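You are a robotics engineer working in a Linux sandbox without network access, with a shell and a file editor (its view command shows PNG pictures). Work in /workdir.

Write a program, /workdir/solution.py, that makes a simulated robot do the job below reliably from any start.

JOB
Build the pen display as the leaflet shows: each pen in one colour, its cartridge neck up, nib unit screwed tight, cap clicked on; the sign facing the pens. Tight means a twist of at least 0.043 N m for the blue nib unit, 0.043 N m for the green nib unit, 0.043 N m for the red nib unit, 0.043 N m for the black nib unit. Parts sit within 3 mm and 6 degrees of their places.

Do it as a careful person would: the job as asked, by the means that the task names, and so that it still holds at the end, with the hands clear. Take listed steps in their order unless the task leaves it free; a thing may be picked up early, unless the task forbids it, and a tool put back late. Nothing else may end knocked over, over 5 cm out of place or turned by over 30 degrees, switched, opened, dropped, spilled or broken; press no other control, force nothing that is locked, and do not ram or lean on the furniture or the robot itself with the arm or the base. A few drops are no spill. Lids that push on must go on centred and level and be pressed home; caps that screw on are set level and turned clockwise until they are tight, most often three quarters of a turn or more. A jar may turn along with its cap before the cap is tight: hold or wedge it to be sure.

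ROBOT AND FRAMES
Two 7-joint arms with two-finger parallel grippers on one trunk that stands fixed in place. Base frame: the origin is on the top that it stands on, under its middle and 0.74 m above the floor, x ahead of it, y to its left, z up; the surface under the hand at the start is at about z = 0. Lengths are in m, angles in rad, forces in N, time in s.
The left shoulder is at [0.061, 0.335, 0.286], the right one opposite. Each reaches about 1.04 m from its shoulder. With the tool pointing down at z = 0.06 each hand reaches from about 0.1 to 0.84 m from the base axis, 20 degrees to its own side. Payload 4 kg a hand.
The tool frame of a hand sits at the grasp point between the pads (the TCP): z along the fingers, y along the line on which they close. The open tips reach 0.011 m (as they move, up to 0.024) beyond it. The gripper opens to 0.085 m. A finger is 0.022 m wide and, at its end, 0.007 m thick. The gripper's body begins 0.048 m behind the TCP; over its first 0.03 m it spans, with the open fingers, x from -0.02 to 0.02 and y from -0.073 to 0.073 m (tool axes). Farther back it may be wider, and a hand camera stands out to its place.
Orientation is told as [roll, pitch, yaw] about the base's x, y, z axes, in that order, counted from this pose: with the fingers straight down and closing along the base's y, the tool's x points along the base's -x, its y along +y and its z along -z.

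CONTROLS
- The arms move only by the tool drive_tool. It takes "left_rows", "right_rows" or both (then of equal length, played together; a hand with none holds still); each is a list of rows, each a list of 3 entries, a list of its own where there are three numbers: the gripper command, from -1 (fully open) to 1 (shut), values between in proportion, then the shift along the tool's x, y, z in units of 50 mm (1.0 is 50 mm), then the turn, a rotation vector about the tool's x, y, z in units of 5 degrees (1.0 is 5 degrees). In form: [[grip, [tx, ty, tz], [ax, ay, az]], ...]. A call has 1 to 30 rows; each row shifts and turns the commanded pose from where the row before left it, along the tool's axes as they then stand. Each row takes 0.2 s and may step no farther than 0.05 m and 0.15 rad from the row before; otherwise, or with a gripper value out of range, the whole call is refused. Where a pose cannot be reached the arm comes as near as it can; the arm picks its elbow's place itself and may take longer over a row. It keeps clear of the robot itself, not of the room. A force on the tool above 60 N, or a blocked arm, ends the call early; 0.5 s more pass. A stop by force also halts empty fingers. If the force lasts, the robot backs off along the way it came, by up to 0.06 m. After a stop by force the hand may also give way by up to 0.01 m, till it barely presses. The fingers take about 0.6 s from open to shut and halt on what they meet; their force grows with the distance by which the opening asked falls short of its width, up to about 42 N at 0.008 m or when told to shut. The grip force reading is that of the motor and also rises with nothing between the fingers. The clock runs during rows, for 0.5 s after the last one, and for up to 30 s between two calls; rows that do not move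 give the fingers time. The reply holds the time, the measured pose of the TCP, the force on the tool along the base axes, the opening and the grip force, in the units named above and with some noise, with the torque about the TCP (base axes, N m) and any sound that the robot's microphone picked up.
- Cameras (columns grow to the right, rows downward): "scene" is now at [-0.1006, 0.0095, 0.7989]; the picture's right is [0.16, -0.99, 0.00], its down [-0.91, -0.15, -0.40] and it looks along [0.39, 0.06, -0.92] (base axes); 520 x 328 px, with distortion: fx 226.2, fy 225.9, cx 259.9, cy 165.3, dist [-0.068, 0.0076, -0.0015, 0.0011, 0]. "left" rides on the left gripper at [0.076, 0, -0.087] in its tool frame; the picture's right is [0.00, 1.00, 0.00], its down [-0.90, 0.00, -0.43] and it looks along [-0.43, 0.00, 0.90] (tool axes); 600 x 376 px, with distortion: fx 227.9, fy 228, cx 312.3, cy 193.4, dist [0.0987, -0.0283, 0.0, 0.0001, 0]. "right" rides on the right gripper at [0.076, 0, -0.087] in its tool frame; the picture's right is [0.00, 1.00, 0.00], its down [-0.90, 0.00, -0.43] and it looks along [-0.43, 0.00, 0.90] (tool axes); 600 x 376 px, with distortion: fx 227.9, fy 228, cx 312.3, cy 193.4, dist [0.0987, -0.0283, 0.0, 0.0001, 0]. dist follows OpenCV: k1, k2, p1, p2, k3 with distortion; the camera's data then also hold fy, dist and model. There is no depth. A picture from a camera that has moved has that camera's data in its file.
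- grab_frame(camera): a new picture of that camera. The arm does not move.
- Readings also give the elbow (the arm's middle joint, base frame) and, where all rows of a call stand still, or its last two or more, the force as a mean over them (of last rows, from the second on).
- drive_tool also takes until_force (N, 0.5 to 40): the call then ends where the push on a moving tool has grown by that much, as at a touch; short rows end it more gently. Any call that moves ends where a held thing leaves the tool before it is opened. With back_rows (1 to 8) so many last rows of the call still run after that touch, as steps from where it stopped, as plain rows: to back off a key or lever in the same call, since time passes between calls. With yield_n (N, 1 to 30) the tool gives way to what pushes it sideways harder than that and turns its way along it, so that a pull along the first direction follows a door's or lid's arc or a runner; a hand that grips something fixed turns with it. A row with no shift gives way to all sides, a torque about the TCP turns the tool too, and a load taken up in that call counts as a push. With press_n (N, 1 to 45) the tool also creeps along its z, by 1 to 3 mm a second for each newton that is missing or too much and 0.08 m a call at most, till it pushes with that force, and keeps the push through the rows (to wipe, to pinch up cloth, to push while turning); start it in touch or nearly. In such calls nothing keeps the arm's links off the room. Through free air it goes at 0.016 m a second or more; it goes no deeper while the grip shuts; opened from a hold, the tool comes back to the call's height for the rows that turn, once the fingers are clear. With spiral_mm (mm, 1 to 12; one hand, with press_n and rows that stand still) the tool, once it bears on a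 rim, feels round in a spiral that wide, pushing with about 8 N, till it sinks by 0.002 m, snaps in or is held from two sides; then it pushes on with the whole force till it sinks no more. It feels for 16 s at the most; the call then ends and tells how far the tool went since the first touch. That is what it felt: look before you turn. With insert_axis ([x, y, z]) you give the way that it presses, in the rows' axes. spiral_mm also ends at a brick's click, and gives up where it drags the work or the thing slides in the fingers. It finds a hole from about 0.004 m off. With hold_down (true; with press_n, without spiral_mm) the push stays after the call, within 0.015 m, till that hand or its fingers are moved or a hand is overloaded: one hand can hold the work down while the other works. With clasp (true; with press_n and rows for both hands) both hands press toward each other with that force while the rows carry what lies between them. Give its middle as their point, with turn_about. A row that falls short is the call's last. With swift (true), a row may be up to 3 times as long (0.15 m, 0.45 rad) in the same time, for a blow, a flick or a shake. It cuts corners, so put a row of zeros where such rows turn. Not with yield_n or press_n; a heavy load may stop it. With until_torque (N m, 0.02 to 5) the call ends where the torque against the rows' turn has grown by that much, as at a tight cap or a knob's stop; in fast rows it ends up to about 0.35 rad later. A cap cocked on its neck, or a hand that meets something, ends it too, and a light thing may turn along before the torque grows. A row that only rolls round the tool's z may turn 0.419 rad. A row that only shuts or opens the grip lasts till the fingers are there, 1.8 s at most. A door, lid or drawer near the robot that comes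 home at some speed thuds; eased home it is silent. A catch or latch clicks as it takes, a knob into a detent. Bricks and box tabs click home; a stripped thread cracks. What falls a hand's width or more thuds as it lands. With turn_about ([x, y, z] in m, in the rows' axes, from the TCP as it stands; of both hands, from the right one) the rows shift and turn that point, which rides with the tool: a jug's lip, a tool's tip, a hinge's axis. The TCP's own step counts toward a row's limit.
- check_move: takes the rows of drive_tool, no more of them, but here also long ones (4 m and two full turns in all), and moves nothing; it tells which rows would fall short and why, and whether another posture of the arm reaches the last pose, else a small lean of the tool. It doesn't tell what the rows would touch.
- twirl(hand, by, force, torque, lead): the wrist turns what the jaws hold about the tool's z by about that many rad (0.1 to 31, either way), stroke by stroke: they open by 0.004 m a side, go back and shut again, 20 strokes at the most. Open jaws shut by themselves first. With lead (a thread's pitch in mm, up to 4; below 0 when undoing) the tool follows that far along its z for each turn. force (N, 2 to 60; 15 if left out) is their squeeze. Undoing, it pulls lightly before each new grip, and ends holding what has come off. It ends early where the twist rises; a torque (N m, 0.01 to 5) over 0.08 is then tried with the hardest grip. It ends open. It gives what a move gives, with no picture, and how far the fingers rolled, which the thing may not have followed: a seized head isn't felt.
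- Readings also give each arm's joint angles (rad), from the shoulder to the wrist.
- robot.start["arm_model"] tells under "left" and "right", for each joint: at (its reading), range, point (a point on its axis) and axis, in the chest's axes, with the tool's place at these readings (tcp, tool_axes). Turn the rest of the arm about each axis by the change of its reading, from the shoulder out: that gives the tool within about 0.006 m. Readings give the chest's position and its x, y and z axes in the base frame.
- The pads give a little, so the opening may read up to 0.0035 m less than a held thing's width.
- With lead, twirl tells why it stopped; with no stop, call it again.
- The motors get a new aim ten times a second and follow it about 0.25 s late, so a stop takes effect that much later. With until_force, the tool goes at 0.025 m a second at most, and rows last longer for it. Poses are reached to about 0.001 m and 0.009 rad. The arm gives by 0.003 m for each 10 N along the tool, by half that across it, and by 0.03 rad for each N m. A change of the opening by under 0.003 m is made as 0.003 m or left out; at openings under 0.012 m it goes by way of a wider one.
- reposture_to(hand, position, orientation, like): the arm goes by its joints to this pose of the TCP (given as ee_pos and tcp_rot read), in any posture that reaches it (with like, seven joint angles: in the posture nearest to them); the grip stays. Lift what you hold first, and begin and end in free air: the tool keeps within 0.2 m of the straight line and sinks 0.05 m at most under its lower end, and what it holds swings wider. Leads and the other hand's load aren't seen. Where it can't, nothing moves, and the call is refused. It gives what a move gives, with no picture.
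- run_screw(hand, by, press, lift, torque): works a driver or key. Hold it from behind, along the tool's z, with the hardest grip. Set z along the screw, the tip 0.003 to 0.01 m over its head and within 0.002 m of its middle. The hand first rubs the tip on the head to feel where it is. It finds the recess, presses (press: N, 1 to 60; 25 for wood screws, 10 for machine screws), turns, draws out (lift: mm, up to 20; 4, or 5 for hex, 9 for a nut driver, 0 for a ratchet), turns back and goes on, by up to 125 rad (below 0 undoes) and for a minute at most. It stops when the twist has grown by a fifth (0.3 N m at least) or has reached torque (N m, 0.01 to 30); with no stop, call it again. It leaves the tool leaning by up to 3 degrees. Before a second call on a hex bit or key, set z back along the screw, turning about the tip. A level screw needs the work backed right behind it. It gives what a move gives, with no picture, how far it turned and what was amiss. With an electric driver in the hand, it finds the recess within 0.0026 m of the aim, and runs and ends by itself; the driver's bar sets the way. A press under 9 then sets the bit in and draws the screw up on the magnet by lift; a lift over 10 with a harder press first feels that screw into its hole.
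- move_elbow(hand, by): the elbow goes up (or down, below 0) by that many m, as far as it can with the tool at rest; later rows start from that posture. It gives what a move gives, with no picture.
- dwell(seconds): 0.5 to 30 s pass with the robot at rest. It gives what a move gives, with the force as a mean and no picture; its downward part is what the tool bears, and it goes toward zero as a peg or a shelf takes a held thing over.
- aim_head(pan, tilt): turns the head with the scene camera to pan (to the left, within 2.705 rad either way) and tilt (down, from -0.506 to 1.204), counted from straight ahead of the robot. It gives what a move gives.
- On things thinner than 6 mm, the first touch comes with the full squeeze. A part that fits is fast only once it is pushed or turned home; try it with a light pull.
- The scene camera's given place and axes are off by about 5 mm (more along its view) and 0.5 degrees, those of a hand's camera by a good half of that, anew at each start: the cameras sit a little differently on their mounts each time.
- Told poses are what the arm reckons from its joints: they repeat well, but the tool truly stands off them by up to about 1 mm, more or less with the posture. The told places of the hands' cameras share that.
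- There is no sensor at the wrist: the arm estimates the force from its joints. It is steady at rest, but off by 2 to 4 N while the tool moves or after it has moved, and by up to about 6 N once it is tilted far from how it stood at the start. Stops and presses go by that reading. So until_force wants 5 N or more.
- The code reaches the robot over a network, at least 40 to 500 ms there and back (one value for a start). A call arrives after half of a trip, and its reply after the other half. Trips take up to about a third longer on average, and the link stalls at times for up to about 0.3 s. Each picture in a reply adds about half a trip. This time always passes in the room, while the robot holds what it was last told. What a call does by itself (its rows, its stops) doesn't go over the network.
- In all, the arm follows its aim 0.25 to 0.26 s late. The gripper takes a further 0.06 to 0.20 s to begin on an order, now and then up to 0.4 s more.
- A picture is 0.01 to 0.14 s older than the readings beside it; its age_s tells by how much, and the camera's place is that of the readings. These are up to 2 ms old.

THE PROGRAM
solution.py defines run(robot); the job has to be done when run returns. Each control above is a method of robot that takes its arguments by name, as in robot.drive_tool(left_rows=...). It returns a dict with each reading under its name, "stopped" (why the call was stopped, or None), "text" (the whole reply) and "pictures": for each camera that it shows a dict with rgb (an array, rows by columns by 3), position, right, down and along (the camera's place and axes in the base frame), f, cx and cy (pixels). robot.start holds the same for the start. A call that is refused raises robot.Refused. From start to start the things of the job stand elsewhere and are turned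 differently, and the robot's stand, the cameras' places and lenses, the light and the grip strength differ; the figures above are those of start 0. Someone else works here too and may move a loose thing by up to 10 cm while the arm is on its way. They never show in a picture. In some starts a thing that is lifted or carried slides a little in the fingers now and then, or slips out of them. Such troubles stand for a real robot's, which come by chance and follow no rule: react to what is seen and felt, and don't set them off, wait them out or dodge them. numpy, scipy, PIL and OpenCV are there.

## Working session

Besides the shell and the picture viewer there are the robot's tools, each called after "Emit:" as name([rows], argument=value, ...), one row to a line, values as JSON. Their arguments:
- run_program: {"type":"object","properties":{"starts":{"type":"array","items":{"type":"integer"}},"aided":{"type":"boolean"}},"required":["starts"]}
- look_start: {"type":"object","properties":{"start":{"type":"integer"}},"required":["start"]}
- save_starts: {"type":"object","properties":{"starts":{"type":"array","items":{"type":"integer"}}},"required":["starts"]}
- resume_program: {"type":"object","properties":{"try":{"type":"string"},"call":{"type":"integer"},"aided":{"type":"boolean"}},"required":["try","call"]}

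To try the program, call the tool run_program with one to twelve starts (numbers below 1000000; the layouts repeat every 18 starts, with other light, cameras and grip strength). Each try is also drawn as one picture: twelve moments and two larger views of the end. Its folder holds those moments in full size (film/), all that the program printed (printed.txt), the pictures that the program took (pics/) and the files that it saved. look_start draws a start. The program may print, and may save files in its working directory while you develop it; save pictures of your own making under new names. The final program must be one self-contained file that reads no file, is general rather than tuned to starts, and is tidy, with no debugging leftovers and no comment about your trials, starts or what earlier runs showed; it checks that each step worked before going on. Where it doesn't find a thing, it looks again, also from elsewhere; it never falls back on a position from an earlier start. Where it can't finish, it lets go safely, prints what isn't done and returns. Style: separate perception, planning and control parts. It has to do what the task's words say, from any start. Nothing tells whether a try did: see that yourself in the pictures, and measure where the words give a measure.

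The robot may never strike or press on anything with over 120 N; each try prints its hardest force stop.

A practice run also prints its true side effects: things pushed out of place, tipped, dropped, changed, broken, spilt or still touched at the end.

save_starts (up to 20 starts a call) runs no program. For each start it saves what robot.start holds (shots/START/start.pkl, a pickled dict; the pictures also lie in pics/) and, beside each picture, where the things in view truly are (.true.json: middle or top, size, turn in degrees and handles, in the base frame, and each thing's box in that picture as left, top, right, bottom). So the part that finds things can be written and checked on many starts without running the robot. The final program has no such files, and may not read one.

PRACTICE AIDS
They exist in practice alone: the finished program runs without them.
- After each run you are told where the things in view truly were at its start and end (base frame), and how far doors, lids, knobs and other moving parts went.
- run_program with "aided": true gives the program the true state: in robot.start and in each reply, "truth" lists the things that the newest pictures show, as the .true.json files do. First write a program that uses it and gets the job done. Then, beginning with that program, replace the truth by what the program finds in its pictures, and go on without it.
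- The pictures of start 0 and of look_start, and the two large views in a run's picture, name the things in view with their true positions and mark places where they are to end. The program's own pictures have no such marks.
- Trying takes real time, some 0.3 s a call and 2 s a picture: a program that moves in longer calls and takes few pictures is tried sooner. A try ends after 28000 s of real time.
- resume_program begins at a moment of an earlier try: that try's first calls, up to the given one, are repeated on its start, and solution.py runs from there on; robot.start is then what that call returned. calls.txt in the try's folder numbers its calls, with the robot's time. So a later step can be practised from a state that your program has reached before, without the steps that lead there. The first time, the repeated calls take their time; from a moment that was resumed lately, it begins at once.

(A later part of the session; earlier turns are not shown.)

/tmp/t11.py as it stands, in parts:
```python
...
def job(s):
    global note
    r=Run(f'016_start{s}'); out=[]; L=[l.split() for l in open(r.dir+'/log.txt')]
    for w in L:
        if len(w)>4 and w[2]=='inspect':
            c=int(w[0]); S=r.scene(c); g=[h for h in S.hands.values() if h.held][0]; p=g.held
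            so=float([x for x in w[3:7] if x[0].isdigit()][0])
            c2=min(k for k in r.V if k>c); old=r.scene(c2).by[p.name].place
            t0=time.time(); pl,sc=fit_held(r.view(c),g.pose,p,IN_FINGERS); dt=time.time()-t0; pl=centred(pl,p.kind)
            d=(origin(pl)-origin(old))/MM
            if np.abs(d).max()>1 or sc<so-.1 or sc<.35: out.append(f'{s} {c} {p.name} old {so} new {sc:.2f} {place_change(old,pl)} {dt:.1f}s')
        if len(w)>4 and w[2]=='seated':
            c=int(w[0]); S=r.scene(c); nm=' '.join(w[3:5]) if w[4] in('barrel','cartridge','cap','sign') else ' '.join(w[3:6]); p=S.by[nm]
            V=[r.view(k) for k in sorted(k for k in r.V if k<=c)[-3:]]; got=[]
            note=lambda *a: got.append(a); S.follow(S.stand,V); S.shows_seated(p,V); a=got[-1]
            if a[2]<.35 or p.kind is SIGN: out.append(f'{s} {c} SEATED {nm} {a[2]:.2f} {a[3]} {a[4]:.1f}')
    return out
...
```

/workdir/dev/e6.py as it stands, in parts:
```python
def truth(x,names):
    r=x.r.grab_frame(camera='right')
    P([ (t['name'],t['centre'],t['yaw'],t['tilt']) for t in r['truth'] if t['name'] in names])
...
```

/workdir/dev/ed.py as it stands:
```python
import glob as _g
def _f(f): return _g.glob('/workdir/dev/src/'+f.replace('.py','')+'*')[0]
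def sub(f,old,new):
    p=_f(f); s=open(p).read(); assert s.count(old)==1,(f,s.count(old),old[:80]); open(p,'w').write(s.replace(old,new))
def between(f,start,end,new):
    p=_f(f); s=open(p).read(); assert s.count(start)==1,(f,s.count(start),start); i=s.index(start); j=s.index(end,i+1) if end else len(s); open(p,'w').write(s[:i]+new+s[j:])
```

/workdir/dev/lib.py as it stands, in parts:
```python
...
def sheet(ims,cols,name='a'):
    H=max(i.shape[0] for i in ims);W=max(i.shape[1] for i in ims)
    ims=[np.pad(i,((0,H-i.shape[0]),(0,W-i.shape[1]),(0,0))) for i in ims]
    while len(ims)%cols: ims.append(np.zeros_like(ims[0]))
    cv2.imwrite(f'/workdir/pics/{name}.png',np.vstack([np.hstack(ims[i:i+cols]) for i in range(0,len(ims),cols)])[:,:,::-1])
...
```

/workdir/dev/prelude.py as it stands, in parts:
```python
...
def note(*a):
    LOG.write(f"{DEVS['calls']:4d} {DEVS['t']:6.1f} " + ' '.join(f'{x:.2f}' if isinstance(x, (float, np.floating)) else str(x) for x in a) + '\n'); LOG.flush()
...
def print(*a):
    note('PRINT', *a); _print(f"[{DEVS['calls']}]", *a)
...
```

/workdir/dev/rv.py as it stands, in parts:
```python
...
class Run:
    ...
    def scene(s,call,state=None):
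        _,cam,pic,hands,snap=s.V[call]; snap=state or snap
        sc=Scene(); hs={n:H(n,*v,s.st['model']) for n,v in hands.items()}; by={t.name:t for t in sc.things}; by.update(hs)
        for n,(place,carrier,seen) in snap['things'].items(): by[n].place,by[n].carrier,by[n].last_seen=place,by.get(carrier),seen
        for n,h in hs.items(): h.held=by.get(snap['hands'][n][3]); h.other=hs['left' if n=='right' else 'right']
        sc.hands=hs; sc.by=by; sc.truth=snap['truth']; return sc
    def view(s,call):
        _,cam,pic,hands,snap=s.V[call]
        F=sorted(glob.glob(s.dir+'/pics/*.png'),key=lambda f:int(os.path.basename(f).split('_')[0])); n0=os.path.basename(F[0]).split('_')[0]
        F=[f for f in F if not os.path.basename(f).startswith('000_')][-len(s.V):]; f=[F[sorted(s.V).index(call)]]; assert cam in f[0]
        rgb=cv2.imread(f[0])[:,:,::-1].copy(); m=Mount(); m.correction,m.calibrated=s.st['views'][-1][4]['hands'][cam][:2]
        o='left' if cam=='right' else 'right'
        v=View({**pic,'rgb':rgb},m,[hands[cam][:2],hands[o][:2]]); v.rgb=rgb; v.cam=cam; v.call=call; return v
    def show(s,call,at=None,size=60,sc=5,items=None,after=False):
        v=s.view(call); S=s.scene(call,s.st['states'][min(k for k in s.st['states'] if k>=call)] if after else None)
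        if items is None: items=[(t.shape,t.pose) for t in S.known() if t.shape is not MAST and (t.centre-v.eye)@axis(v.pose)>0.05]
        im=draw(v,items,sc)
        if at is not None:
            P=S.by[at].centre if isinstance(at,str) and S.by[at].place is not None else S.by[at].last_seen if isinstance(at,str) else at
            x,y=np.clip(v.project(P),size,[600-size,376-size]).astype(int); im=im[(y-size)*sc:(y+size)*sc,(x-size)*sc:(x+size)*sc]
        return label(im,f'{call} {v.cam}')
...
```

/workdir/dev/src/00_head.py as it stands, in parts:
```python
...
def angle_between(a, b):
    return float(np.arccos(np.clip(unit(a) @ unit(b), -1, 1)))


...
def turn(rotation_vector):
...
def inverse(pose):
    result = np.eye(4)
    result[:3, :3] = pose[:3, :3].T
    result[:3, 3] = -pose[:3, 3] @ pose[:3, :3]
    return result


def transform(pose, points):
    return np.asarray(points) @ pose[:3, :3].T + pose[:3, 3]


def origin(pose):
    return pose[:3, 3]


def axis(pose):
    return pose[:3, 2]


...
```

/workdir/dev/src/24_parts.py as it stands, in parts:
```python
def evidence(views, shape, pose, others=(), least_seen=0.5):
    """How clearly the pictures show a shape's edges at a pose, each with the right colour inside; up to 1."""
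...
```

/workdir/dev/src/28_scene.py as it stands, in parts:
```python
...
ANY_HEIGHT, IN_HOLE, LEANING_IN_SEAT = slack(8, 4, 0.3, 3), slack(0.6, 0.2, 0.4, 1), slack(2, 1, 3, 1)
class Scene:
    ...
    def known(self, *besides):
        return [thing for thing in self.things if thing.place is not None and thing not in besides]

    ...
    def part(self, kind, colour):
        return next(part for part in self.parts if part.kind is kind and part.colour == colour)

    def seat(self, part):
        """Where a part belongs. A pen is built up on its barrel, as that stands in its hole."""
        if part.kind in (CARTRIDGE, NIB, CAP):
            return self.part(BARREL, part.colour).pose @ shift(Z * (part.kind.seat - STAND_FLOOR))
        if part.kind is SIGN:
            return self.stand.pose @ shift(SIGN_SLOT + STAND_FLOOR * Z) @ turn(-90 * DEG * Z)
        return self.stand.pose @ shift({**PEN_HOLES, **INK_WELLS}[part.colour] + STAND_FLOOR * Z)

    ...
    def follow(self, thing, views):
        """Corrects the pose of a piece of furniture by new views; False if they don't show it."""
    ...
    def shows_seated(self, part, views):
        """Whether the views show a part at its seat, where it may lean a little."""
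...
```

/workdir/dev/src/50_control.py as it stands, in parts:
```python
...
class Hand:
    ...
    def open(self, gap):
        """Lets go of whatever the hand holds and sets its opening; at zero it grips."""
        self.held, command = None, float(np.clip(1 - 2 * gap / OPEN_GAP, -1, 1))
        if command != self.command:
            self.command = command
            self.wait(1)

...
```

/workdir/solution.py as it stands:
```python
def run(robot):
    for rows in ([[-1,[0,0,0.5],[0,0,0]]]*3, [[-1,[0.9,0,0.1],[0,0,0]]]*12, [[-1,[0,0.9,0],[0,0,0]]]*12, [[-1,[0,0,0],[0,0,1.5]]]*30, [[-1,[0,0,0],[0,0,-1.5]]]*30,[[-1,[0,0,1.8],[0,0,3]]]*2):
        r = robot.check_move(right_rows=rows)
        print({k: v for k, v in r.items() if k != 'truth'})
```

```bash
cd /workdir/dev/src; cat 54_skills* 60_job*
```

```text
HOVER, ASIDE = 30 * MM, 22 * MM
HOME_WITHIN = 11 * MM
SNUG = 1.5 * MM
TIGHT = 0.1
CLICK_FORCES = (12, 19, 26, 33, 40, 45, 45)
THREAD_LEAD, THREAD_TURNS = 2 * MM, 3
PROBES = [0 * X] + [radius * MM * heading(angle * DEG) for radius, angles in (
    (1.2, (0, 180, 90, 270)), (1.9, (45, 225, 135, 315)), (2.8, (0, 180, 90, 270))) for angle in angles]


class Worker(Lookout):
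    """The skills of the two hands."""

    def __init__(self, robot):
        super().__init__(robot)
        self.tried = {part: [] for part in self.scene.parts}
        self.clicked = set()

    def grasps(self, part, *ignored):
        return plan_grasps(self.hands, part, self.scene.seat(part), self.scene.known(part, *ignored), self.tried[part])

    def approaches(self, part, *ignored):
        """The best grasps of a part or, if it is hemmed in, every so often the best ways to draw it out."""
        grasps = self.grasps(part, *ignored)
        cramped = not grasps or grasps[0].room < SNUG and len(self.tried[part]) % 3
        if cramped and axis(part.pose)[2] < 0.5 and part.kind is not SIGN:
            return plan_drags(self.hands, part, self.scene.known(part, *ignored), self.tried[part]) or grasps
        return grasps

    def in_the_way(self, part):
        """A loose neighbour that is easy to take away and makes a part hard to get at; None if there is none."""
        def trouble(*ignored):
            return min((option.cost + 3 * isinstance(option, Drag) for option in self.approaches(part, *ignored)),
                       default=np.inf)

        def roomy(thing):
            return any(grasp.room >= SNUG for grasp in self.grasps(thing)[:1])

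        if roomy(part):
            return None
        near = [other for other in self.scene.loose() if other is not part and other.kind is not SIGN
                and np.linalg.norm(other.centre - part.centre) < 0.07 and roomy(other)]
        troubles = {None: trouble() - 3, **{other: trouble(other) for other in near}} if near else {None: 0}
        return min(troubles, key=troubles.get)

    def spread(self, hand, approach):
        """Sets the opening that an approach needs, clear of all things."""
        gap = approach.grip.opening if isinstance(approach, Grasp) else 0
        if clearance(transform(hand.pose, tool_points(round(gap / MM), False)), self.scene.known(), AMPLE) < AMPLE:
            hand.rise(STAND_OFF)
        hand.open(gap)

    def come_near(self, hand, outer, inner):
        """Goes to a pose in front of a part, unless the hand is about there already; False if there is no way."""
        there = hand.off(outer) < 12 * MM and hand.can_follow(interpolate(hand.pose, inner))
        return there or self.reach(hand, outer, [inner])

    def pick(self, part):
        """Goes near a part and looks at it afresh; then picks it up, or else makes room around it."""
        options, views = self.approaches(part), []
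        if not options:
            self.look_around(part.centre)
            raise Setback(f'no way was found to take hold of the {part.name}')
        hand = options[0].hand
        self.park(hand.other)
        self.spread(hand, options[0])
        if not part.carrier:
            views += self.look(hand, [part.centre], 0.17, [origin(options[0].stand_off @ CAMERA_IN_TOOL) - part.centre])
        if not any(self.reach(hand, option.stand_off, [option.tool]) for option in options if option.hand is hand):
            self.tried[part] += [option.tool for option in options if option.hand is hand][:4]
            raise Setback(f'there was no way to the {part.name}')
        views.append(hand.view())
        self.scene.review(part.centre, views, part)
        if not self.scene.confirm(part, views):
            self.look_around(part.last_seen)
            raise Setback(f'the {part.name} was not where it had been seen')
        options = self.approaches(part)
        for option in options:
            handy = option.hand is hand and option.cost < options[0].cost + 4
            if handy and self.come_near(hand, option.stand_off, option.tool):
                self.tried[part].append(option.tool)
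                self.spread(hand, option)
                return self.take(part, option) if isinstance(option, Grasp) else self.draw_out(part, option)
        raise Setback(f'the {part.name} called for another approach')

    def take(self, part, grasp):
        hand, tool, grip = grasp.hand, grasp.tool, grasp.grip
        note('take', part.name, hand.name, grasp.cost, grasp.room / MM, grip.cost, grip.opening / MM)  # DEV
        hand.settle(tool @ shift(-Z * 35 * MM), axis(tool))
        if hand.feel(tool, 8) and distance(hand.pose, tool) > 2 * MM:
            hand.withdraw()
            raise Setback(f'the fingers met something on the way to the {part.name}')
        hand.open(0)
        note('shut', hand.gap / MM, grip.width / MM, origin(inverse(tool) @ hand.pose) / MM)  # DEV
        if not max(grip.width - 5.7 * MM, EMPTY_GAP) < hand.gap < grip.width + 5.7 * MM:
            hand.open(grip.opening)
            hand.withdraw()
            part.put(None)
            self.look_around(part.last_seen)
            raise Setback(f'the fingers did not close on the {part.name}')
        standing = axis(part.pose)[2] > 0.9
        part.put(hand.pose @ gripped(inverse(hand.pose) @ part.pose, part.kind, hand.gap), hand)
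        hand.held = part
        if standing:
            hand.rise(0.09)
        else:
            hand.withdraw(0.09)

    def draw_out(self, part, drag):
        """Rolls or pushes a part that lies against something toward the open."""
        hand, tool = drag.hand, drag.tool
        hand.settle(tool @ shift(-Z * 14 * MM), axis(tool))
        touched = bool(hand.line(tool @ shift(Z * 5 * MM * drag.rolling), 1.2 * MM, until_force=5.5))
        note('drag', part.name, hand.name, drag.rolling, drag.cost, drag.move / MM, touched, origin(inverse(tool) @ hand.pose) / MM)  # DEV
        if touched >= drag.rolling and origin(inverse(tool) @ hand.pose)[2] > -3 * MM:
            hand.line(shift(drag.stroke) @ hand.pose, 2.5 * MM, until_force=15)
            part.put(shift(drag.move / 2) @ part.pose)
        hand.withdraw()
        part.put(None)
        self.look_around(part.last_seen)

    def hand_over(self, giver):
        """Passes a part that is held from the side to the other hand, which takes it by its upper end."""
        part, taker = giver.held, giver.other
        self.look_across(giver)
        if (relative := takeover(part.kind, part.place, giver.gap)) is None:
            return
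        width = top_grip(part.kind)[1]
        taker.withdraw()
        taker.open(width + 14 * MM)
        if not self.reach(giver, offering(giver)):
            raise Setback(f'the {part.name} could not be held out')
        tools = sorted((giver.pose @ relative @ turn(Z * roll) for roll in (0, np.pi)),
                       key=lambda tool: awkwardness(taker, tool))
        tool = next((tool for tool in tools if self.reach(taker, tool @ shift(-Z * 0.065), [tool])), None)
        if tool is None:
            raise Setback(f'the {taker.name} hand could not get to the {part.name}')
        taker.settle(tool @ shift(-Z * 38 * MM), axis(tool))
        if taker.feel(tool, 8) and distance(taker.pose, tool) > 5 * MM:
            taker.withdraw()
            raise Setback(f'the {taker.name} hand met something on the way to the {part.name}')
        taker.open(0)
        note('shut', taker.gap / MM, width / MM, origin(inverse(tool) @ taker.pose) / MM)  # DEV
        if not width - 4 * MM < taker.gap < width + 5.7 * MM:
            taker.open(width + 14 * MM)
            taker.withdraw()
            raise Setback(f'the {taker.name} hand did not get hold of the {part.name}')
        part.put(taker.pose @ gripped(inverse(taker.pose) @ part.pose, part.kind, taker.gap), taker)
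        giver.held, taker.held = None, part
        giver.open(giver.gap + 25 * MM)
        giver.withdraw()

    def set_down(self, hand):
        """Puts what a hand holds down on a free bit of the table."""
        part = hand.held
        self.park(hand.other)
        for tool in free_places(hand, self.scene.known(part)):
            if self.reach(hand, shift(Z * STAND_OFF) @ tool, [tool]):
                hand.line(shift(Z * 15 * MM) @ tool)
                hand.feel(shift(-Z * 4 * MM) @ tool)
                part.put(part.pose)
                hand.open(hand.gap + 14 * MM)
                hand.withdraw()
                return
        raise Setback(f'there was no free place for the {part.name}')

    def hover(self, hands, part, place, opening):
        """Brings a hand over a seat as if it held the part at a place in its fingers, and looks at the seat afresh.

        Gives the hand, its view, and the pose in which it would have the part at the seat.
        """
        scene, kind = self.scene, part.kind
        above = shift(Z * (kind.entry - kind.seat + HOVER))
        for hand, yaw in seatings(hands, kind, scene.seat(part), place, opening, scene.known(part)):
            self.park(hand.other)
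            tool = scene.seat(part) @ turn(Z * yaw) @ inverse(place)
            if any(self.reach(hand, above @ tool @ shift(Y * aside), [tool]) for aside in (ASIDE, -ASIDE, 0)):
                view = hand.view()
                if not scene.follow(scene.stand, [view]):
                    self.recover_stand()
                    raise Setback('the stand was not where it had been seen')
                if kind in (CARTRIDGE, NIB, CAP):
                    scene.follow_barrel(part.colour, view)
                fresh = scene.seat(part) @ turn(Z * yaw) @ inverse(place)
                note('hover', hand.name, (origin(fresh) - origin(tool)) / MM)  # DEV
                if distance(fresh, tool) > 10 * MM:
                    raise Setback('the stand had been moved')
                return hand, view, fresh
        raise Setback(f'there was no way to the place of the {part.name}')

    def set_in(self, hand):
        """Lowers the part that a hand holds upright into its seat and lets go of it."""
        part, kind = hand.held, hand.held.kind
        part.place = gripped(part.place, kind, hand.gap, (-1) ** len(self.tried[part]))
        for _ in range(3):
            self.inspect(hand)
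            _, view, tool = self.hover([hand], part, part.place, hand.gap + 12 * MM)
            seat = tool @ part.place
            if confirm_held(part, view):
                break
        tool, hand.heard = seat @ inverse(part.place), ''
        self.tried[part].append(tool)
        if kind is SIGN:
            self.lower_into_slot(hand, tool)
        else:
            hand.settle(shift(Z * (kind.entry - kind.seat + 4 * MM)) @ tool)
            (self.lower_into_hole if kind in (BARREL, BOTTLE) else self.lower_onto_pen)(hand, tool)
        if hand.above(tool) > HOME_WITHIN:
            hand.rise(kind.entry - kind.seat + HOVER - hand.above(tool))
            raise Setback(f'the {part.name} did not go in')
        if 'snap' in hand.heard:
            self.clicked.add(part)
        self.scene.delivered.add(part)
        part.put(shift(Z * THREAD_LEAD * THREAD_TURNS * (kind is NIB)) @ seat, self.scene.stand)
        hand.open(hand.gap + 12 * MM)
        hand.withdraw()

    @staticmethod
    def lower_into_hole(hand, tool):
        """Feels a part down into a hole of the stand, and rubs round for the hole if it lands on the rim."""
        hand.feel(shift(-Z * 3 * MM) @ tool)
        note('lowered', hand.held.name, (origin(hand.pose) - origin(tool)) / MM, hand.gap / MM)  # DEV
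        if hand.above(tool) > HOME_WITHIN:
            hand.wait(2, press_n=8, spiral_mm=3, insert_axis=(-hand.pose[2, :3]).tolist())
            note('spiral', (origin(hand.pose) - origin(tool)) / MM)  # DEV

    @staticmethod
    def lower_onto_pen(hand, tool):
        """Feels a part down onto a pen. The pen would lean along with rubbing, so the part is lifted between tries."""
        for attempt, aside in enumerate(PROBES):
            if attempt:
                hand.rise(4 * MM)
                hand.line(shift(aside + Z * (hand.above(tool) + 2 * MM)) @ tool)
            hand.feel(shift(aside - Z * 3 * MM) @ tool)
            note('lowered', hand.held.name, aside / MM, (origin(hand.pose) - origin(tool)) / MM)  # DEV
            if hand.above(tool) < HOME_WITHIN:
                break

    def lower_into_slot(self, hand, tool):
        """Leads the sign into its slot by one lower corner, and levels it with that corner at the slot's end."""
        def at(*way):
            return corner_first(tool @ sign.place, *way) @ inverse(sign.place)

        def room(pose):
            return min(hand.arm.ease(pose), clearance(transform(pose, tool_points(3, False)), self.scene.known(sign), 0.03))

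        sign = hand.held
        side = max((1, -1), key=lambda side: room(at(side, 15, 0, -8, 15)))
        hand.settle(at(side, 15, 0, -8, 26))
        for across in (0, 0.9, -0.9, 1.8, -1.8, 2.7, -2.7, 3.6, -3.6):
            if across:
                hand.rise(4 * MM)
                hand.line(at(side, 15, across, -8, 27))
            hand.feel(at(side, 15, across, -8, 14))
            note('corner', side, across, (origin(hand.pose) - origin(at(side, 15, 0, -8, 0))) / MM)  # DEV
            if hand.above(at(side, 15, across, -8, 14)) < 4 * MM:
                levelling = zip((12, 9, 6, 4, 2, 0), (-5, -2, 0, 1, 1.5, 1.5))
                hand.move([at(side, tilt, across, along, 14) for tilt, along in levelling], until_force=12)
                note('levelled', (origin(hand.pose) - origin(tool)) / MM, rotation_of(inverse(tool) @ hand.pose) / DEG)  # DEV
                hand.feel(at(side, 0, across, 0.5, -3), 8)
                note('lowered', (origin(hand.pose) - origin(tool)) / MM)  # DEV
                break

    def screw(self, nib):
        """Screws a nib unit that sits on its barrel tight: until the twist has risen twice in a row."""
        grip, width = top_grip(NIB)
        hand, _, tool = self.hover(self.hands, nib, inverse(grip), width + 12 * MM)
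        hand.open(width + 12 * MM)
        height = origin(nib.pose)[2] - origin(self.scene.seat(nib))[2]
        hand.settle(shift(Z * (height + 25 * MM)) @ tool)
        if hand.feel(shift(Z * height) @ tool, 8) and hand.above(tool) > height + 3 * MM:
            hand.withdraw()
            raise Setback(f'the fingers met something on the way to the {nib.name}')
        nib.put(self.scene.seat(nib), self.scene.stand)
        stops, left = 0, 2 * np.pi * THREAD_TURNS + 2
        for _ in range(6):
            reply = hand.call('twirl', hand=hand.name, by=max(left, 3), force=20, torque=TIGHT, lead=THREAD_LEAD / MM)
            rolled, twisted = reply['fingers rolled'], 'twist' in (reply['stopped'] or '')
            note('twirl', rolled, reply['stopped'], hand.gap / MM, (origin(hand.pose) - origin(tool)) / MM)  # DEV
            left, stops = left - rolled, (stops + 1 if rolled < 0.5 else 1) * twisted
            if stops == 2 or hand.gap < width + 4 * MM:
                break
        hand.command = 1 - 2 * hand.gap / OPEN_GAP
        hand.withdraw()
        if hand.gap < width + 4 * MM:
            nib.put(None)
        if stops < 2:
            raise Setback(f'the {nib.name} did not come tight')

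    def press(self, part):
        """Feels for a part's top with the shut fingertips and presses it home, a cap until it clicks."""
        place = inverse(pose_along(Z * (part.kind.length + fingertip(0)), -Z, Y))
        hand, _, tool = self.hover(self.hands, part, place, 0)
        hand.open(0)
        hand.settle(shift(Z * (HOME_WITHIN + 3 * MM)) @ tool)
        hand.heard = ''
        if not hand.feel(shift(-Z * 6 * MM) @ tool):
            hand.rise(STAND_OFF)
            part.put(None)
            raise Setback(f'the {part.name} was not felt in its place')
        clicks = part.kind is CAP and part not in self.clicked
        for force in CLICK_FORCES if clicks else CLICK_FORCES[:1]:
            if 'snap' not in hand.heard and (clicks or hand.above(tool) > 2 * MM):
                hand.move([shift(Z * hand.above(tool)) @ tool] * 8, press_n=force)
                note('press', force, hand.heard, (origin(hand.pose) - origin(tool)) / MM)  # DEV
        height = hand.above(tool)
        note('pressed', part.name, height / MM)  # DEV
        if 'snap' in hand.heard:
            self.clicked.add(part)
        hand.rise(STAND_OFF)
        if height > 3 * MM or part.kind is CAP and part not in self.clicked:
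            raise Setback(f'the {part.name} did not go home')


# ======================================================================================================
# The job
# ======================================================================================================

PATIENCE = 40
OPEN, FASTENED, DOUBTED, DONE = range(4)


class Job:
    """Works through the leaflet's steps in their order, and checks each before the next.

    A part is open until it is fastened in its place, and done once it is seen there. If it isn't seen it is
    doubted, until the fingers have found it there.
    """

    def __init__(self, robot):
        self.worker = Worker(robot)
        self.scene = self.worker.scene
        self.stage = dict.fromkeys(self.scene.parts, OPEN)
        self.effort = dict.fromkeys(self.scene.parts, 0)

    def advance(self, part):
        """Takes the next step toward having a part in its place."""
        worker, hand = self.worker, part.carrier
        if burdened := [other for other in worker.hands if other.held not in (None, part)]:
            worker.set_down(burdened[0])
        elif part.place is None:
            if not worker.search(part):
                self.effort[part] += PATIENCE // 5
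                raise Setback(f'the {part.name} was not found')
        elif part.carrier is self.scene.stand:
            (worker.screw if part.kind is NIB else worker.press)(part)
            self.stage[part] = DONE if self.stage[part] == DOUBTED else FASTENED
        elif hand not in worker.hands:
            worker.pick(worker.in_the_way(part) or part)
        elif upright_in_hand(part.place) and can_seat(hand, part.kind, self.scene.seat(part), part.place):
            worker.set_in(hand)
            self.stage[part] = OPEN if part.kind in (NIB, CAP) and part not in worker.clicked else FASTENED
        elif not upright_in_hand(part.place) and takeover(part.kind, part.place, hand.gap) is not None:
            worker.hand_over(hand)
        else:
            worker.set_down(hand)

    def urgency(self, part):
        """A part in hand or on the stand comes first, then the one that is easiest to grasp."""
        if part.place is None:
            return 30 + 3 * self.effort[part]
        if part.carrier is self.scene.stand or part.carrier in self.worker.hands:
            return -1
        return min((grasp.cost for grasp in self.worker.grasps(part)), default=25) + 3 * max(self.effort[part] - 2, 0)

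    def check(self, parts):
        """Looks at a step's parts from several sides."""
        scene = self.scene
        middle = np.mean([transform(scene.seat(part), part.kind.length * Z) for part in parts], axis=0)
        views = self.worker.look(self.worker.nearest_hand(middle), middle + 0.06 * np.array([Y, -X, -Y]), 0.17)
        if not scene.follow(scene.stand, views):
            self.worker.recover_stand()
            raise Setback('the stand was not where it had been seen')
        for part in parts:
            self.stage[part] = DONE if scene.shows_seated(part, views) else DOUBTED

    def complete(self, kind):
        """Carries out one step of the leaflet; False if the patience with a part has run out."""
        while parts := [part for part in self.scene.parts if part.kind is kind and self.stage[part] != DONE]:
            checkpoint(self)  # DEV
            left = [part for part in parts if self.stage[part] != FASTENED]
            part = min(left, key=self.urgency) if left else parts[0]
            self.effort[part] += 1
            if self.effort[part] > PATIENCE:
                return False
            try:
                note('==', part.name if left else 'check', self.effort[part])  # DEV
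                if left:
                    self.advance(part)
                else:
                    self.check(parts)
            except Setback as setback:
                print(f'Setback: {setback}.')
        return True

    def carry_out(self):
        for _ in range(3):
            try:
                if resumed(self): break  # DEV
                self.worker.survey()
                break
            except Setback as setback:
                print(f'Setback: {setback}.')
        else:
            return
        for kind in LEAFLET_STEPS:
            if not self.complete(kind):
                return

    def wind_up(self):
        """Puts down whatever is still held, takes the hands clear and tells what isn't done."""
        for hand in sorted(self.worker.hands, key=lambda hand: not hand.held):
            for _ in range(3):
                try:
                    if hand.held:
                        self.worker.set_down(hand)
                    self.worker.park(hand)
                    break
                except Setback as setback:
                    print(f'Setback: {setback}.')
        missing = [part.name for part in self.scene.parts if self.stage[part] != DONE]
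        print('Not done: ' + ', '.join(missing) + '.' if missing else 'The display is built.')


def run(robot):
    robot = watched(robot)  # DEV
    job = Job(robot)
    try:
        job.carry_out()
    except robot.Refused as refusal:
        print(f'The robot refused a call: {refusal}')
    job.wind_up()
```

```bash
cd /workdir/dev; export OMP_NUM_THREADS=1 OPENBLAS_NUM_THREADS=1; sed -i 's/old=r.scene(c2).by\[p.name\].place/old=r.scene(c2).by[p.name].place\n            if old is None: continue/' /tmp/t11.py; time python /tmp/t11.py; cat prelude.py; cat lg.sh
```

```text
2 1116 SEATED blue cap 0.31 [ 0.58 -0.38  1.01] 1.7
2 1247 teal sign old 0.58 new 0.58 d[-0.    8.22  0.36] r[-4.95 -0.   -0.05] 0.5s
2 1266 teal sign old 0.59 new 0.59 d[ -0.   -10.89   0.64] r[6.78 0.   0.03] 0.5s
2 1298 teal sign old 0.53 new 0.53 d[-0.01  8.87  0.4 ] r[-5.14 -0.   -0.14] 1.1s
2 1310 teal sign old 0.57 new 0.57 d[ -0.   -10.13   0.53] r[5.99 0.   0.03] 0.8s
2 1342 teal sign old 0.56 new 0.60 d[-1.39 -0.    0.19] r[-0.01 -0.86 -0.25] 0.3s
2 1400 SEATED teal sign -0.00 [-2.94 -0.91 -0.59] 1.1
3 1192 SEATED teal sign 0.32 [-0.43 -0.74  0.69] 0.7
6 119 blue barrel old 0.65 new 0.65 d[-0.09  0.   -8.64] r[-0.   -0.03 -0.01] 0.0s
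6 1010 orange ink bottle old 0.71 new 0.68 d[1.15 0.   0.75] r[-0.   2.8 -0. ] 0.1s
6 1153 teal sign old 0.46 new 0.63 d[-3.48  0.   -1.06] r[-0.02 -2.19  0.18] 0.1s
6 1192 SEATED teal sign 0.35 [-1.69  1.74  0.61] 1.3
9 144 blue barrel old 0.45 new 0.79 d[ -0.87   0.   -13.48] r[ 0.02 -0.25  0.29] 0.0s
10 311 green cartridge old 0.72 new 0.71 d[-0.07  0.    1.98] r[ 0.   -0.16  0.  ] 0.0s
10 1390 SEATED teal sign 0.06 [-1.57 -1.14 -0.9 ] 0.6

# ---------------------------------------------------------------- development hooks
import pickle, time, os, traceback
np.set_printoptions(suppress=True, precision=2, linewidth=200)
cv2.setNumThreads(1)
LOG = open('log.txt', 'w'); DEVS = dict(calls=0, t=0.0, truth={}, views=[], states={}, job=None, t0=time.time())
KN = {BARREL: 'pen barrel', CARTRIDGE: 'ink cartridge', NIB: 'nib unit', CAP: 'pen cap', BOTTLE: 'ink bottle'}
def note(*a):
    LOG.write(f"{DEVS['calls']:4d} {DEVS['t']:6.1f} " + ' '.join(f'{x:.2f}' if isinstance(x, (float, np.floating)) else str(x) for x in a) + '\n'); LOG.flush()
_print = print
def print(*a):
    note('PRINT', *a); _print(f"[{DEVS['calls']}]", *a)
def tname(p): return 'pen sign' if p.kind is SIGN else p.colour + ' ' + KN[p.kind]
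def part_error(part, pose):
    t = DEVS['truth'].get(tname(part)); c = transform(pose, part.shape.centre)
    return f'at {c * 1000} tilt {angle_between(axis(pose), Z) / DEG:.0f}' + (f" err {(c - t['centre']) * 1000} tt {t['tilt']}" if t else '')
def place_change(a, b):
    return f'd{(origin(b) - origin(a)) / MM} r{rotation_of(b @ inverse(a)) / DEG}'
def note_reply(hand, control, reply):
    extra = [l for l in reply['text'].split('\n') if 'heard' in l or 'out of reach' in l]
    st = reply['stopped']
    if extra or control in ('reposture_to', 'move_elbow') or (st and 'as much as was asked' not in st and 'twist' not in st):
        note('  !', hand.name, control, (st or '')[:160], [e[-110:] for e in extra], *([hand.joints, hand.other.joints] if 'reach' in str(extra) and control == 'drive_tool' else []))
def snapshot(job):
    sc = job.scene
    return dict(things={t.name: (t.place, getattr(t.carrier, 'name', None), t.last_seen) for t in sc.things},
                hands={h.name: (h.mount.correction, h.mount.calibrated, h.command, h.held and h.held.name) for h in job.worker.hands},
                stage={p.name: v for p, v in job.stage.items()}, tried={p.name: list(v) for p, v in job.worker.tried.items()}, clicked=[p.name for p in job.worker.clicked], delivered=[p.name for p in sc.delivered], truth=dict(DEVS['truth']))
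def restore(job, st):
    by = {t.name: t for t in job.scene.things}; by.update({h.name: h for h in job.worker.hands})
    for n, (place, carrier, seen) in st['things'].items():
        by[n].place, by[n].carrier, by[n].last_seen = place, by.get(carrier), seen
    for n, (c, cal, cmd, held) in st['hands'].items():
        h = by[n]; h.mount.correction, h.mount.calibrated, h.command, h.held = c, cal, cmd, by.get(held)
    job.stage.update({by[n]: v for n, v in (st.get('stage') or {**dict.fromkeys(st['fastened'], FASTENED), **dict.fromkeys(st['done'], DONE)}).items()}); job.worker.tried.update({by[n]: v for n, v in st.get('tried', {}).items()}); DEVS['truth'].update(st['truth'])
    job.worker.clicked = {by[n] for n in st.get('clicked', ())}; job.scene.delivered = {by[n] for n in st.get('delivered', ())}
def dump():
    pickle.dump({k: DEVS[k] for k in ('views', 'states', 'model')}, open('state.pkl', 'wb'))
def checkpoint(job):
    DEVS['states'][DEVS['calls']] = snapshot(job); dump()
    if STOP and STOP(job): raise SystemExit
def resumed(job):
    DEVS['job'] = job
    if RESUME:
        restore(job, pickle.load(open(RESUME[0], 'rb'))['states'][RESUME[1]]); DEVS['calls'] = RESUME[1]
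    return bool(RESUME)
class watched:
    def __init__(self, robot):
        self.robot, self.start, self.Refused = robot, dict(robot.start), robot.Refused
        if RESUME:
            m = pickle.load(open(RESUME[0], 'rb'))['model']
            for k in m: self.start.setdefault(k, m[k])
        DEVS['model'] = {k: v for k, v in self.start.items() if k not in ('pictures', 'truth')}
    def __getattr__(self, name):
        def call(**k):
            r = getattr(self.robot, name)(**k); DEVS['calls'] += 1; DEVS['t'] = r.get('time_s', DEVS['t'])
            for t in r.get('truth', ()): DEVS['truth'][t['name']] = t
            if name == 'grab_frame':
                job = DEVS['job']; pic = {a: b for a, b in r['pictures'][k['camera']].items() if a != 'rgb'}
                DEVS['views'].append((DEVS['calls'], k['camera'], pic, {h.name: (h.pose, h.gap, h.joints) for h in job.worker.hands}, snapshot(job)))
            return r
        return call
_run = run
def run(robot):
    try: _run(robot)
    except SystemExit: pass
    except Exception: note(traceback.format_exc()); raise
    finally: dump(); note('real', time.time() - DEVS['t0'], 'cpu', time.process_time())
#!/bin/bash
# lg.sh RUN from to [pattern to drop]
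awk -v a=${2:-0} -v b=${3:-99999} '$1+0>=a && $1+0<=b && $2 ~ /^[0-9.]+$/' /workdir/runs/$1/log.txt | grep -Ev "${4:-settle|follow|move_elbow}" | sed -E 's/ +/ /g; s/\[ /[/g; s/ \]/]/g' | cut -c1-${W:-150}
real	0m18.291s
user	0m34.276s
sys	0m0.714s
```

```bash
cd /workdir/dev; export OMP_NUM_THREADS=1 OPENBLAS_NUM_THREADS=1; cat rv.py; W=170 ./lg.sh 016_start2 1380 1420; W=170 ./lg.sh 016_start10 1360 1400
```

```text
"""run viewer helpers"""
exec(open('/workdir/dev/lib.py').read())
class H:
    def can_follow(s,p): return True
    def __init__(s,name,pose,gap,joints,model):
        s.name,s.pose,s.gap,s.joints=name,pose,gap,joints; s.side=1 if name=='left' else -1; s.held=None
        s.arm=Arm(model['arm_model'][name],np.array(model['chest position'])); s.home=pose_along([.33,s.side*.3,.36],-Z,X)
class Run:
    def __init__(s,name):
        s.dir=f'/workdir/runs/{name}'; s.st=pickle.load(open(s.dir+'/state.pkl','rb')); s.V={v[0]:v for v in s.st['views']}
    def scene(s,call,state=None):
        _,cam,pic,hands,snap=s.V[call]; snap=state or snap
        sc=Scene(); hs={n:H(n,*v,s.st['model']) for n,v in hands.items()}; by={t.name:t for t in sc.things}; by.update(hs)
        for n,(place,carrier,seen) in snap['things'].items(): by[n].place,by[n].carrier,by[n].last_seen=place,by.get(carrier),seen
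        for n,h in hs.items(): h.held=by.get(snap['hands'][n][3]); h.other=hs['left' if n=='right' else 'right']
        sc.hands=hs; sc.by=by; sc.truth=snap['truth']; return sc
    def view(s,call):
        _,cam,pic,hands,snap=s.V[call]
        F=sorted(glob.glob(s.dir+'/pics/*.png'),key=lambda f:int(os.path.basename(f).split('_')[0])); n0=os.path.basename(F[0]).split('_')[0]
        F=[f for f in F if not os.path.basename(f).startswith('000_')][-len(s.V):]; f=[F[sorted(s.V).index(call)]]; assert cam in f[0]
        rgb=cv2.imread(f[0])[:,:,::-1].copy(); m=Mount(); m.correction,m.calibrated=s.st['views'][-1][4]['hands'][cam][:2]
        o='left' if cam=='right' else 'right'
        v=View({**pic,'rgb':rgb},m,[hands[cam][:2],hands[o][:2]]); v.rgb=rgb; v.cam=cam; v.call=call; return v
    def show(s,call,at=None,size=60,sc=5,items=None,after=False):
        v=s.view(call); S=s.scene(call,s.st['states'][min(k for k in s.st['states'] if k>=call)] if after else None)
        if items is None: items=[(t.shape,t.pose) for t in S.known() if t.shape is not MAST and (t.centre-v.eye)@axis(v.pose)>0.05]
        im=draw(v,items,sc)
        if at is not None:
            P=S.by[at].centre if isinstance(at,str) and S.by[at].place is not None else S.by[at].last_seen if isinstance(at,str) else at
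            x,y=np.clip(v.project(P),size,[600-size,376-size]).astype(int); im=im[(y-size)*sc:(y+size)*sc,(x-size)*sc:(x+size)*sc]
        return label(im,f'{call} {v.cam}')
if __name__=='__main__' and len(sys.argv)>2 and sys.argv[0].endswith('rv.py'):
    r=Run(sys.argv[1]); at=None if sys.argv[2]=='-' else sys.argv[2]; calls=[int(a) for a in sys.argv[3:]]
    calls=[min(r.V,key=lambda k:(abs(k-c),k)) for c in calls]
    sheet([r.show(c,at,sc=4,size=55) if at else r.show(c,sc=1 if len(calls)>4 else 2 if len(calls)<3 else 1) for c in calls],4 if at else 3 if len(calls)>2 else 1)
1382 2810.1 hover left [0.22 0.13 -0.34]
1382 2810.1 own view 0.01 [0.43 11.22] d[-10.05 0.36 0.14] r[-0.36 -5.99 0.91]
1387 2817.1 lowered teal sign [0. 0. 0.] [-0.04 -0.53 -0.26]
1389 2819.8 == check 7
1400 2841.8 seated teal sign -0.01 [-2.72 -1.76 -0.11] 1.66
1400 2841.8 == teal sign 8
1363 2828.1 inspect teal sign 0.63 d[-0.09 -0.08 0.31] r[-0.16 0.43 -0.1]
1366 2832.4 inspect2 0.66 d[0. -0.1 -0.] r[-0.19 0. -0.04] d[0.59 0. -0.78] r[0.03 0.63 -0.15]
1371 2845.1 hover left [-0.14 0.28 -0.19]
1371 2845.1 own view 0.11 [1.23 1.88] d[-1.88 1.14 -0.03] r[-0.54 -0.35 0.4]
1376 2850.4 lowered teal sign [0. 0. 0.] [-0.68 0.21 21.59]
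1377 2854.3 ! left drive_tool stopped in row 2 (left hand): it sank and bears again, or is held from two sides; the commanded pose is now the measured one []
1377 2854.3 spiral [-0.08 0.31 -0.31]
1379 2857.2 == check 4
1390 2879.6 seated teal sign 0.17 [-0.42 -1.06 18.01] 0.57
1390 2879.6 == teal sign 5
```

```bash
cd /workdir/dev; export OMP_NUM_THREADS=1 OPENBLAS_NUM_THREADS=1; cat > /tmp/t12.py <<'E'
exec(open('/workdir/dev/rv.py').read().split("if __name__")[0])
ims=[]
for s,c in((2,1400),(10,1390),(3,1192)):
    r=Run(f'016_start{s}')
    for k in sorted(k for k in r.V if k<=c)[-3:]:
        ims.append(r.show(k,'teal sign',size=110,sc=2))
sheet(ims,3)
E
python /tmp/t12.py
```

```text
(no output)
```

View /workdir/pics/a.png

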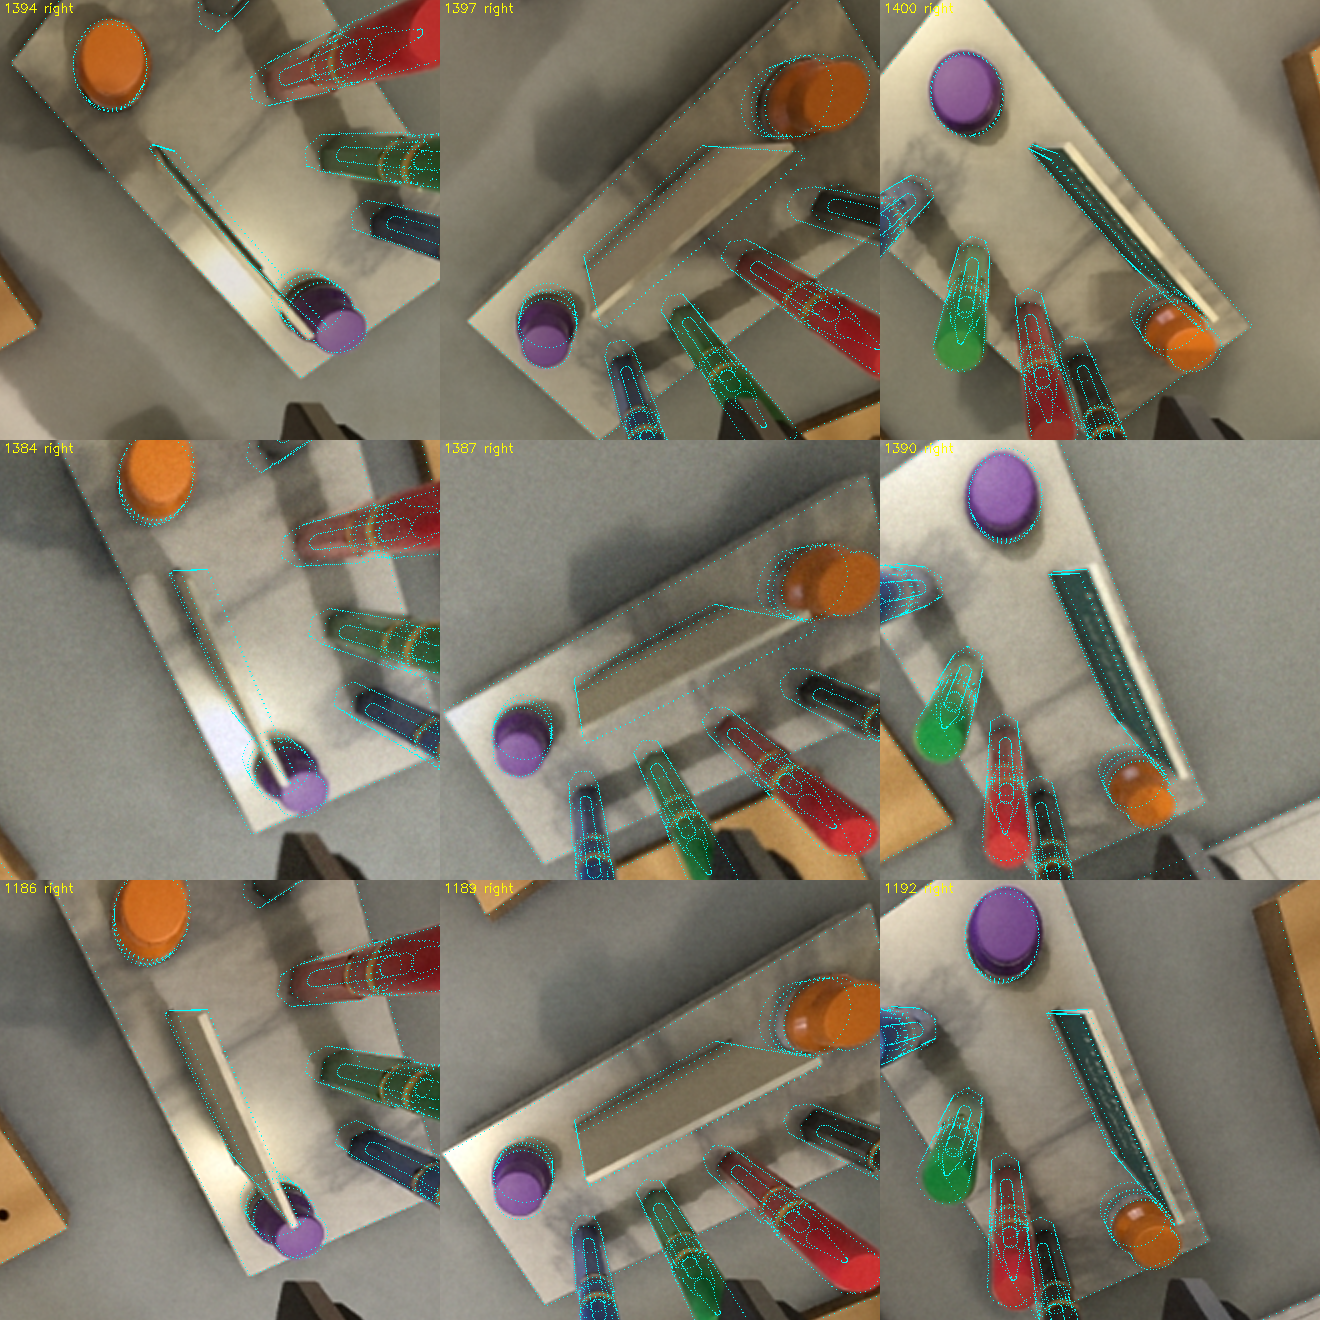

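```bash
cd /workdir/dev; export OMP_NUM_THREADS=1 OPENBLAS_NUM_THREADS=1; cat > /tmp/t12.py <<'E'
exec(open('/workdir/dev/rv.py').read().split("if __name__")[0])
for s,c in((2,1400),(10,1390),(3,1192),(6,1192)):
    r=Run(f'016_start{s}'); S=r.scene(c); p=S.by['teal sign']
    V=[r.view(k) for k in sorted(k for k in r.V if k<=c)[-3:]]; note=lambda *a:0; S.follow(S.stand,V); oth=S.known(p)
    for flip in (0,180):
      for lean in (0,2.5,-2.5):
        pose=fit(V,p.shape,S.seat(p)@turn(Y*lean*DEG)@turn(Z*flip*DEG),LEANING_IN_SEAT,oth,(6,4,2.5,1.5,1.5))[0]
        print(s,flip,lean,'%.2f'%evidence(V,p.shape,pose,oth,.25),['%.2f'%evidence([v],p.shape,pose,oth,.25) for v in V],origin(inverse(S.seat(p))@pose)/MM,angle_between(axis(pose),Z)/DEG)
    t=S.truth['pen sign']; print('  truth',transform(inverse(S.seat(p)),np.array(t['centre']))/MM,t['tilt'])
E
python /tmp/t12.py
```

```text
2 0 0 -0.00 ['-0.19', '-0.07', '0.11'] [-2.94 -0.91 -0.59] 1.1476711396062773
2 0 2.5 -0.14 ['-0.09', '-0.04', '-0.28'] [-2.87  2.14  2.17] 3.879007129934335
2 0 -2.5 0.36 ['0.28', '0.22', '0.51'] [-0.21  0.8   0.32] 2.6654998051320766
2 180 0 0.01 ['0.21', '-0.03', '-0.35'] [ 1.68  4.08 -0.43] 1.2231022095113078
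2 180 2.5 0.08 ['0.08', '0.01', '0.15'] [-1.42  8.87  0.84] 7.743866485852111
2 180 -2.5 0.08 ['0.01', '0.13', '0.06'] [ 1.33 -1.12 -0.05] 3.6406934835675417
  truth [-2.43  1.04 54.96] 3
10 0 0 0.06 ['-0.14', '-0.08', '0.22'] [-1.57 -1.14 -0.9 ] 0.6071831623210239
10 0 2.5 0.07 ['-0.07', '-0.08', '0.19'] [-3.34 -1.32  3.77] 3.848810784749853
10 0 -2.5 0.31 ['0.01', '0.13', '0.52'] [ 0.51 -1.6  -0.71] 2.9645287230596127
10 180 0 -0.05 ['0.01', '-0.09', '-0.12'] [-0.51  7.22 -1.7 ] 5.680387714390849
10 180 2.5 0.00 ['0.03', '-0.00', '-0.05'] [ 6.82 -1.66  1.25] 1.418876462153374
10 180 -2.5 0.09 ['0.08', '0.12', '0.03'] [-1.15 -1.54 -0.81] 2.23371334869388
  truth [-1.94 -0.32 54.94] 3
3 0 0 0.32 ['-0.10', '0.18', '0.58'] [-0.43 -0.74  0.69] 0.6682785244067657
3 0 2.5 0.13 ['-0.03', '0.22', '0.16'] [-1.66 -1.88 -7.58] 2.6821020093923194
3 0 -2.5 0.03 ['-0.15', '-0.22', '0.21'] [ 3.25 -4.41  3.26] 6.133877296953932
3 180 0 0.16 ['0.21', '0.17', '0.05'] [3.8  0.1  0.93] 1.978554763750039
3 180 2.5 0.03 ['0.08', '0.19', '-0.40'] [ 5.9  -1.68 -8.62] 1.3129295446718212
3 180 -2.5 0.03 ['0.14', '-0.07', '0.09'] [ 7.48 -1.49  2.18] 7.0048319384974524
  truth [ 1.37 -0.38 54.92] 0
6 0 0 0.35 ['0.03', '-0.04', '0.71'] [-1.69  1.74  0.61] 1.2972685688237193
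6 0 2.5 0.35 ['0.02', '-0.01', '0.70'] [-0.71  1.37  0.61] 0.7611458324750274
6 0 -2.5 -0.08 ['-0.18', '-0.23', '0.04'] [ 2.15  2.   -0.86] 4.060087529870683
6 180 0 0.08 ['0.09', '0.11', '-0.01'] [0.4  0.74 0.99] 0.12280237924392431
6 180 2.5 0.08 ['0.08', '0.11', '-0.01'] [1.24 0.99 1.  ] 0.47864611067347995
6 180 -2.5 -0.02 ['0.02', '-0.04', '-0.08'] [ 0.26 -7.02 -2.83] 5.92286059975441
  truth [ 1.63  1.5  55.03] 0
```

```bash
cd /workdir/dev; export OMP_NUM_THREADS=1 OPENBLAS_NUM_THREADS=1; cat > /tmp/e.py <<'E'
exec(open('/workdir/dev/ed.py').read())
between('28_scene','    def shows_seated(','IN_FINGERS = ','''    def shows_seated(self, part, views):
        """Whether the views show a part at its seat, where it may lean a little."""
        others = self.known(part)
        for lean in (0, 2.5, -2.5):
            start = self.seat(part) @ turn(Y * lean * DEG)
            pose = fit(views, part.shape, start, LEANING_IN_SEAT, others, (6, 4, 2.5, 1.5, 1.5))[0]
            note('seated', part.name, evidence(views, part.shape, pose, others, 0.25), origin(inverse(self.seat(part)) @ pose) / MM, angle_between(axis(pose), Z) / DEG)  # DEV
            if evidence(views, part.shape, pose, others, 0.25) > FAINT:
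                return True
        return False


''')
E
python /tmp/e.py; grep -n "def shows_seated" -A16 src/28_scene.py | tail -6; for s in 2 10 3 9 5; do echo $s; grep -E "== teal sign|== green nib unit 1|== .* nib unit 1$" ../runs/016_start$s/log.txt | head -5; done; cat build.py
```

```text
176-
177-IN_FINGERS = np.array([3 * MM, 0.5 * MM, 3 * MM, 0.4 * DEG, 8 * DEG, 0.5 * DEG])
178-ACROSS_FINGERS = np.array([0.5 * MM, 2 * MM, 1 * MM, 4 * DEG, 0.5 * DEG, 0.5 * DEG])
179-PADS = 15 * MM * Z
180-SLIPS = sorted(((abs(x) / 200 + abs(z) / 300 + abs(pitch) / 400, np.array([x * MM, 0, z * MM, 0, pitch * DEG, 0]))
181-                for x in (0, 5, -5) for z in (0, 5, -5, 10, -10) for pitch in (0, 6, -6, 12, -12, 20, -20, 30, -30)),
2
 366  639.1 == black nib unit 1
 430  839.7 == green nib unit 1
 515 1064.5 == red nib unit 1
 569 1168.0 == blue nib unit 1
1218 2422.0 == teal sign 1
10
 394  716.5 == blue nib unit 1
 456  907.9 == black nib unit 1
 494  974.2 == green nib unit 1
 520 1034.2 == red nib unit 1
 684 1480.1 == green nib unit 10
3
 352  718.4 == blue nib unit 1
 416  941.5 == green nib unit 1
 479 1142.5 == black nib unit 1
 543 1358.3 == red nib unit 1
1075 2736.4 == teal sign 1
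9
 359  619.5 == black nib unit 1
 423  811.2 == red nib unit 1
 486 1001.8 == blue nib unit 1
 576 1242.2 == green nib unit 1
 689 1574.7 == green nib unit 10
5
 414  726.3 == black nib unit 1
 476  914.3 == blue nib unit 1
 553 1131.8 == red nib unit 1
 650 1366.3 == green nib unit 1
 774 1577.2 == green nib unit 10
"""build.py final | dev [run call] [--stop expr]"""
import glob,sys
src=''.join(open(f).read() for f in sorted(glob.glob('/workdir/dev/src/*.py')))
a=sys.argv[1:]
if a[0]=='final':
    out=''.join(l for l in src.splitlines(True) if not l.rstrip().endswith('# DEV'))
else:
    stop='None'
    if '--stop' in a: i=a.index('--stop'); stop='lambda job: '+a[i+1]; a=a[:i]
    res=(glob.glob(f'/workdir/runs/{a[1]}*')[0]+'/state.pkl',int(a[2])) if len(a)>1 else None
    out=src+f'\nRESUME={res!r}\nSTOP={stop}\n'+open('/workdir/dev/prelude.py').read()
compile(out,'solution.py','exec'); open('/workdir/solution.py','w').write(out); print(len(out.splitlines()),'lines')
```

```bash
cd /workdir; python dev/build.py dev 016_start2 1218
```

```text
2415 lines
```

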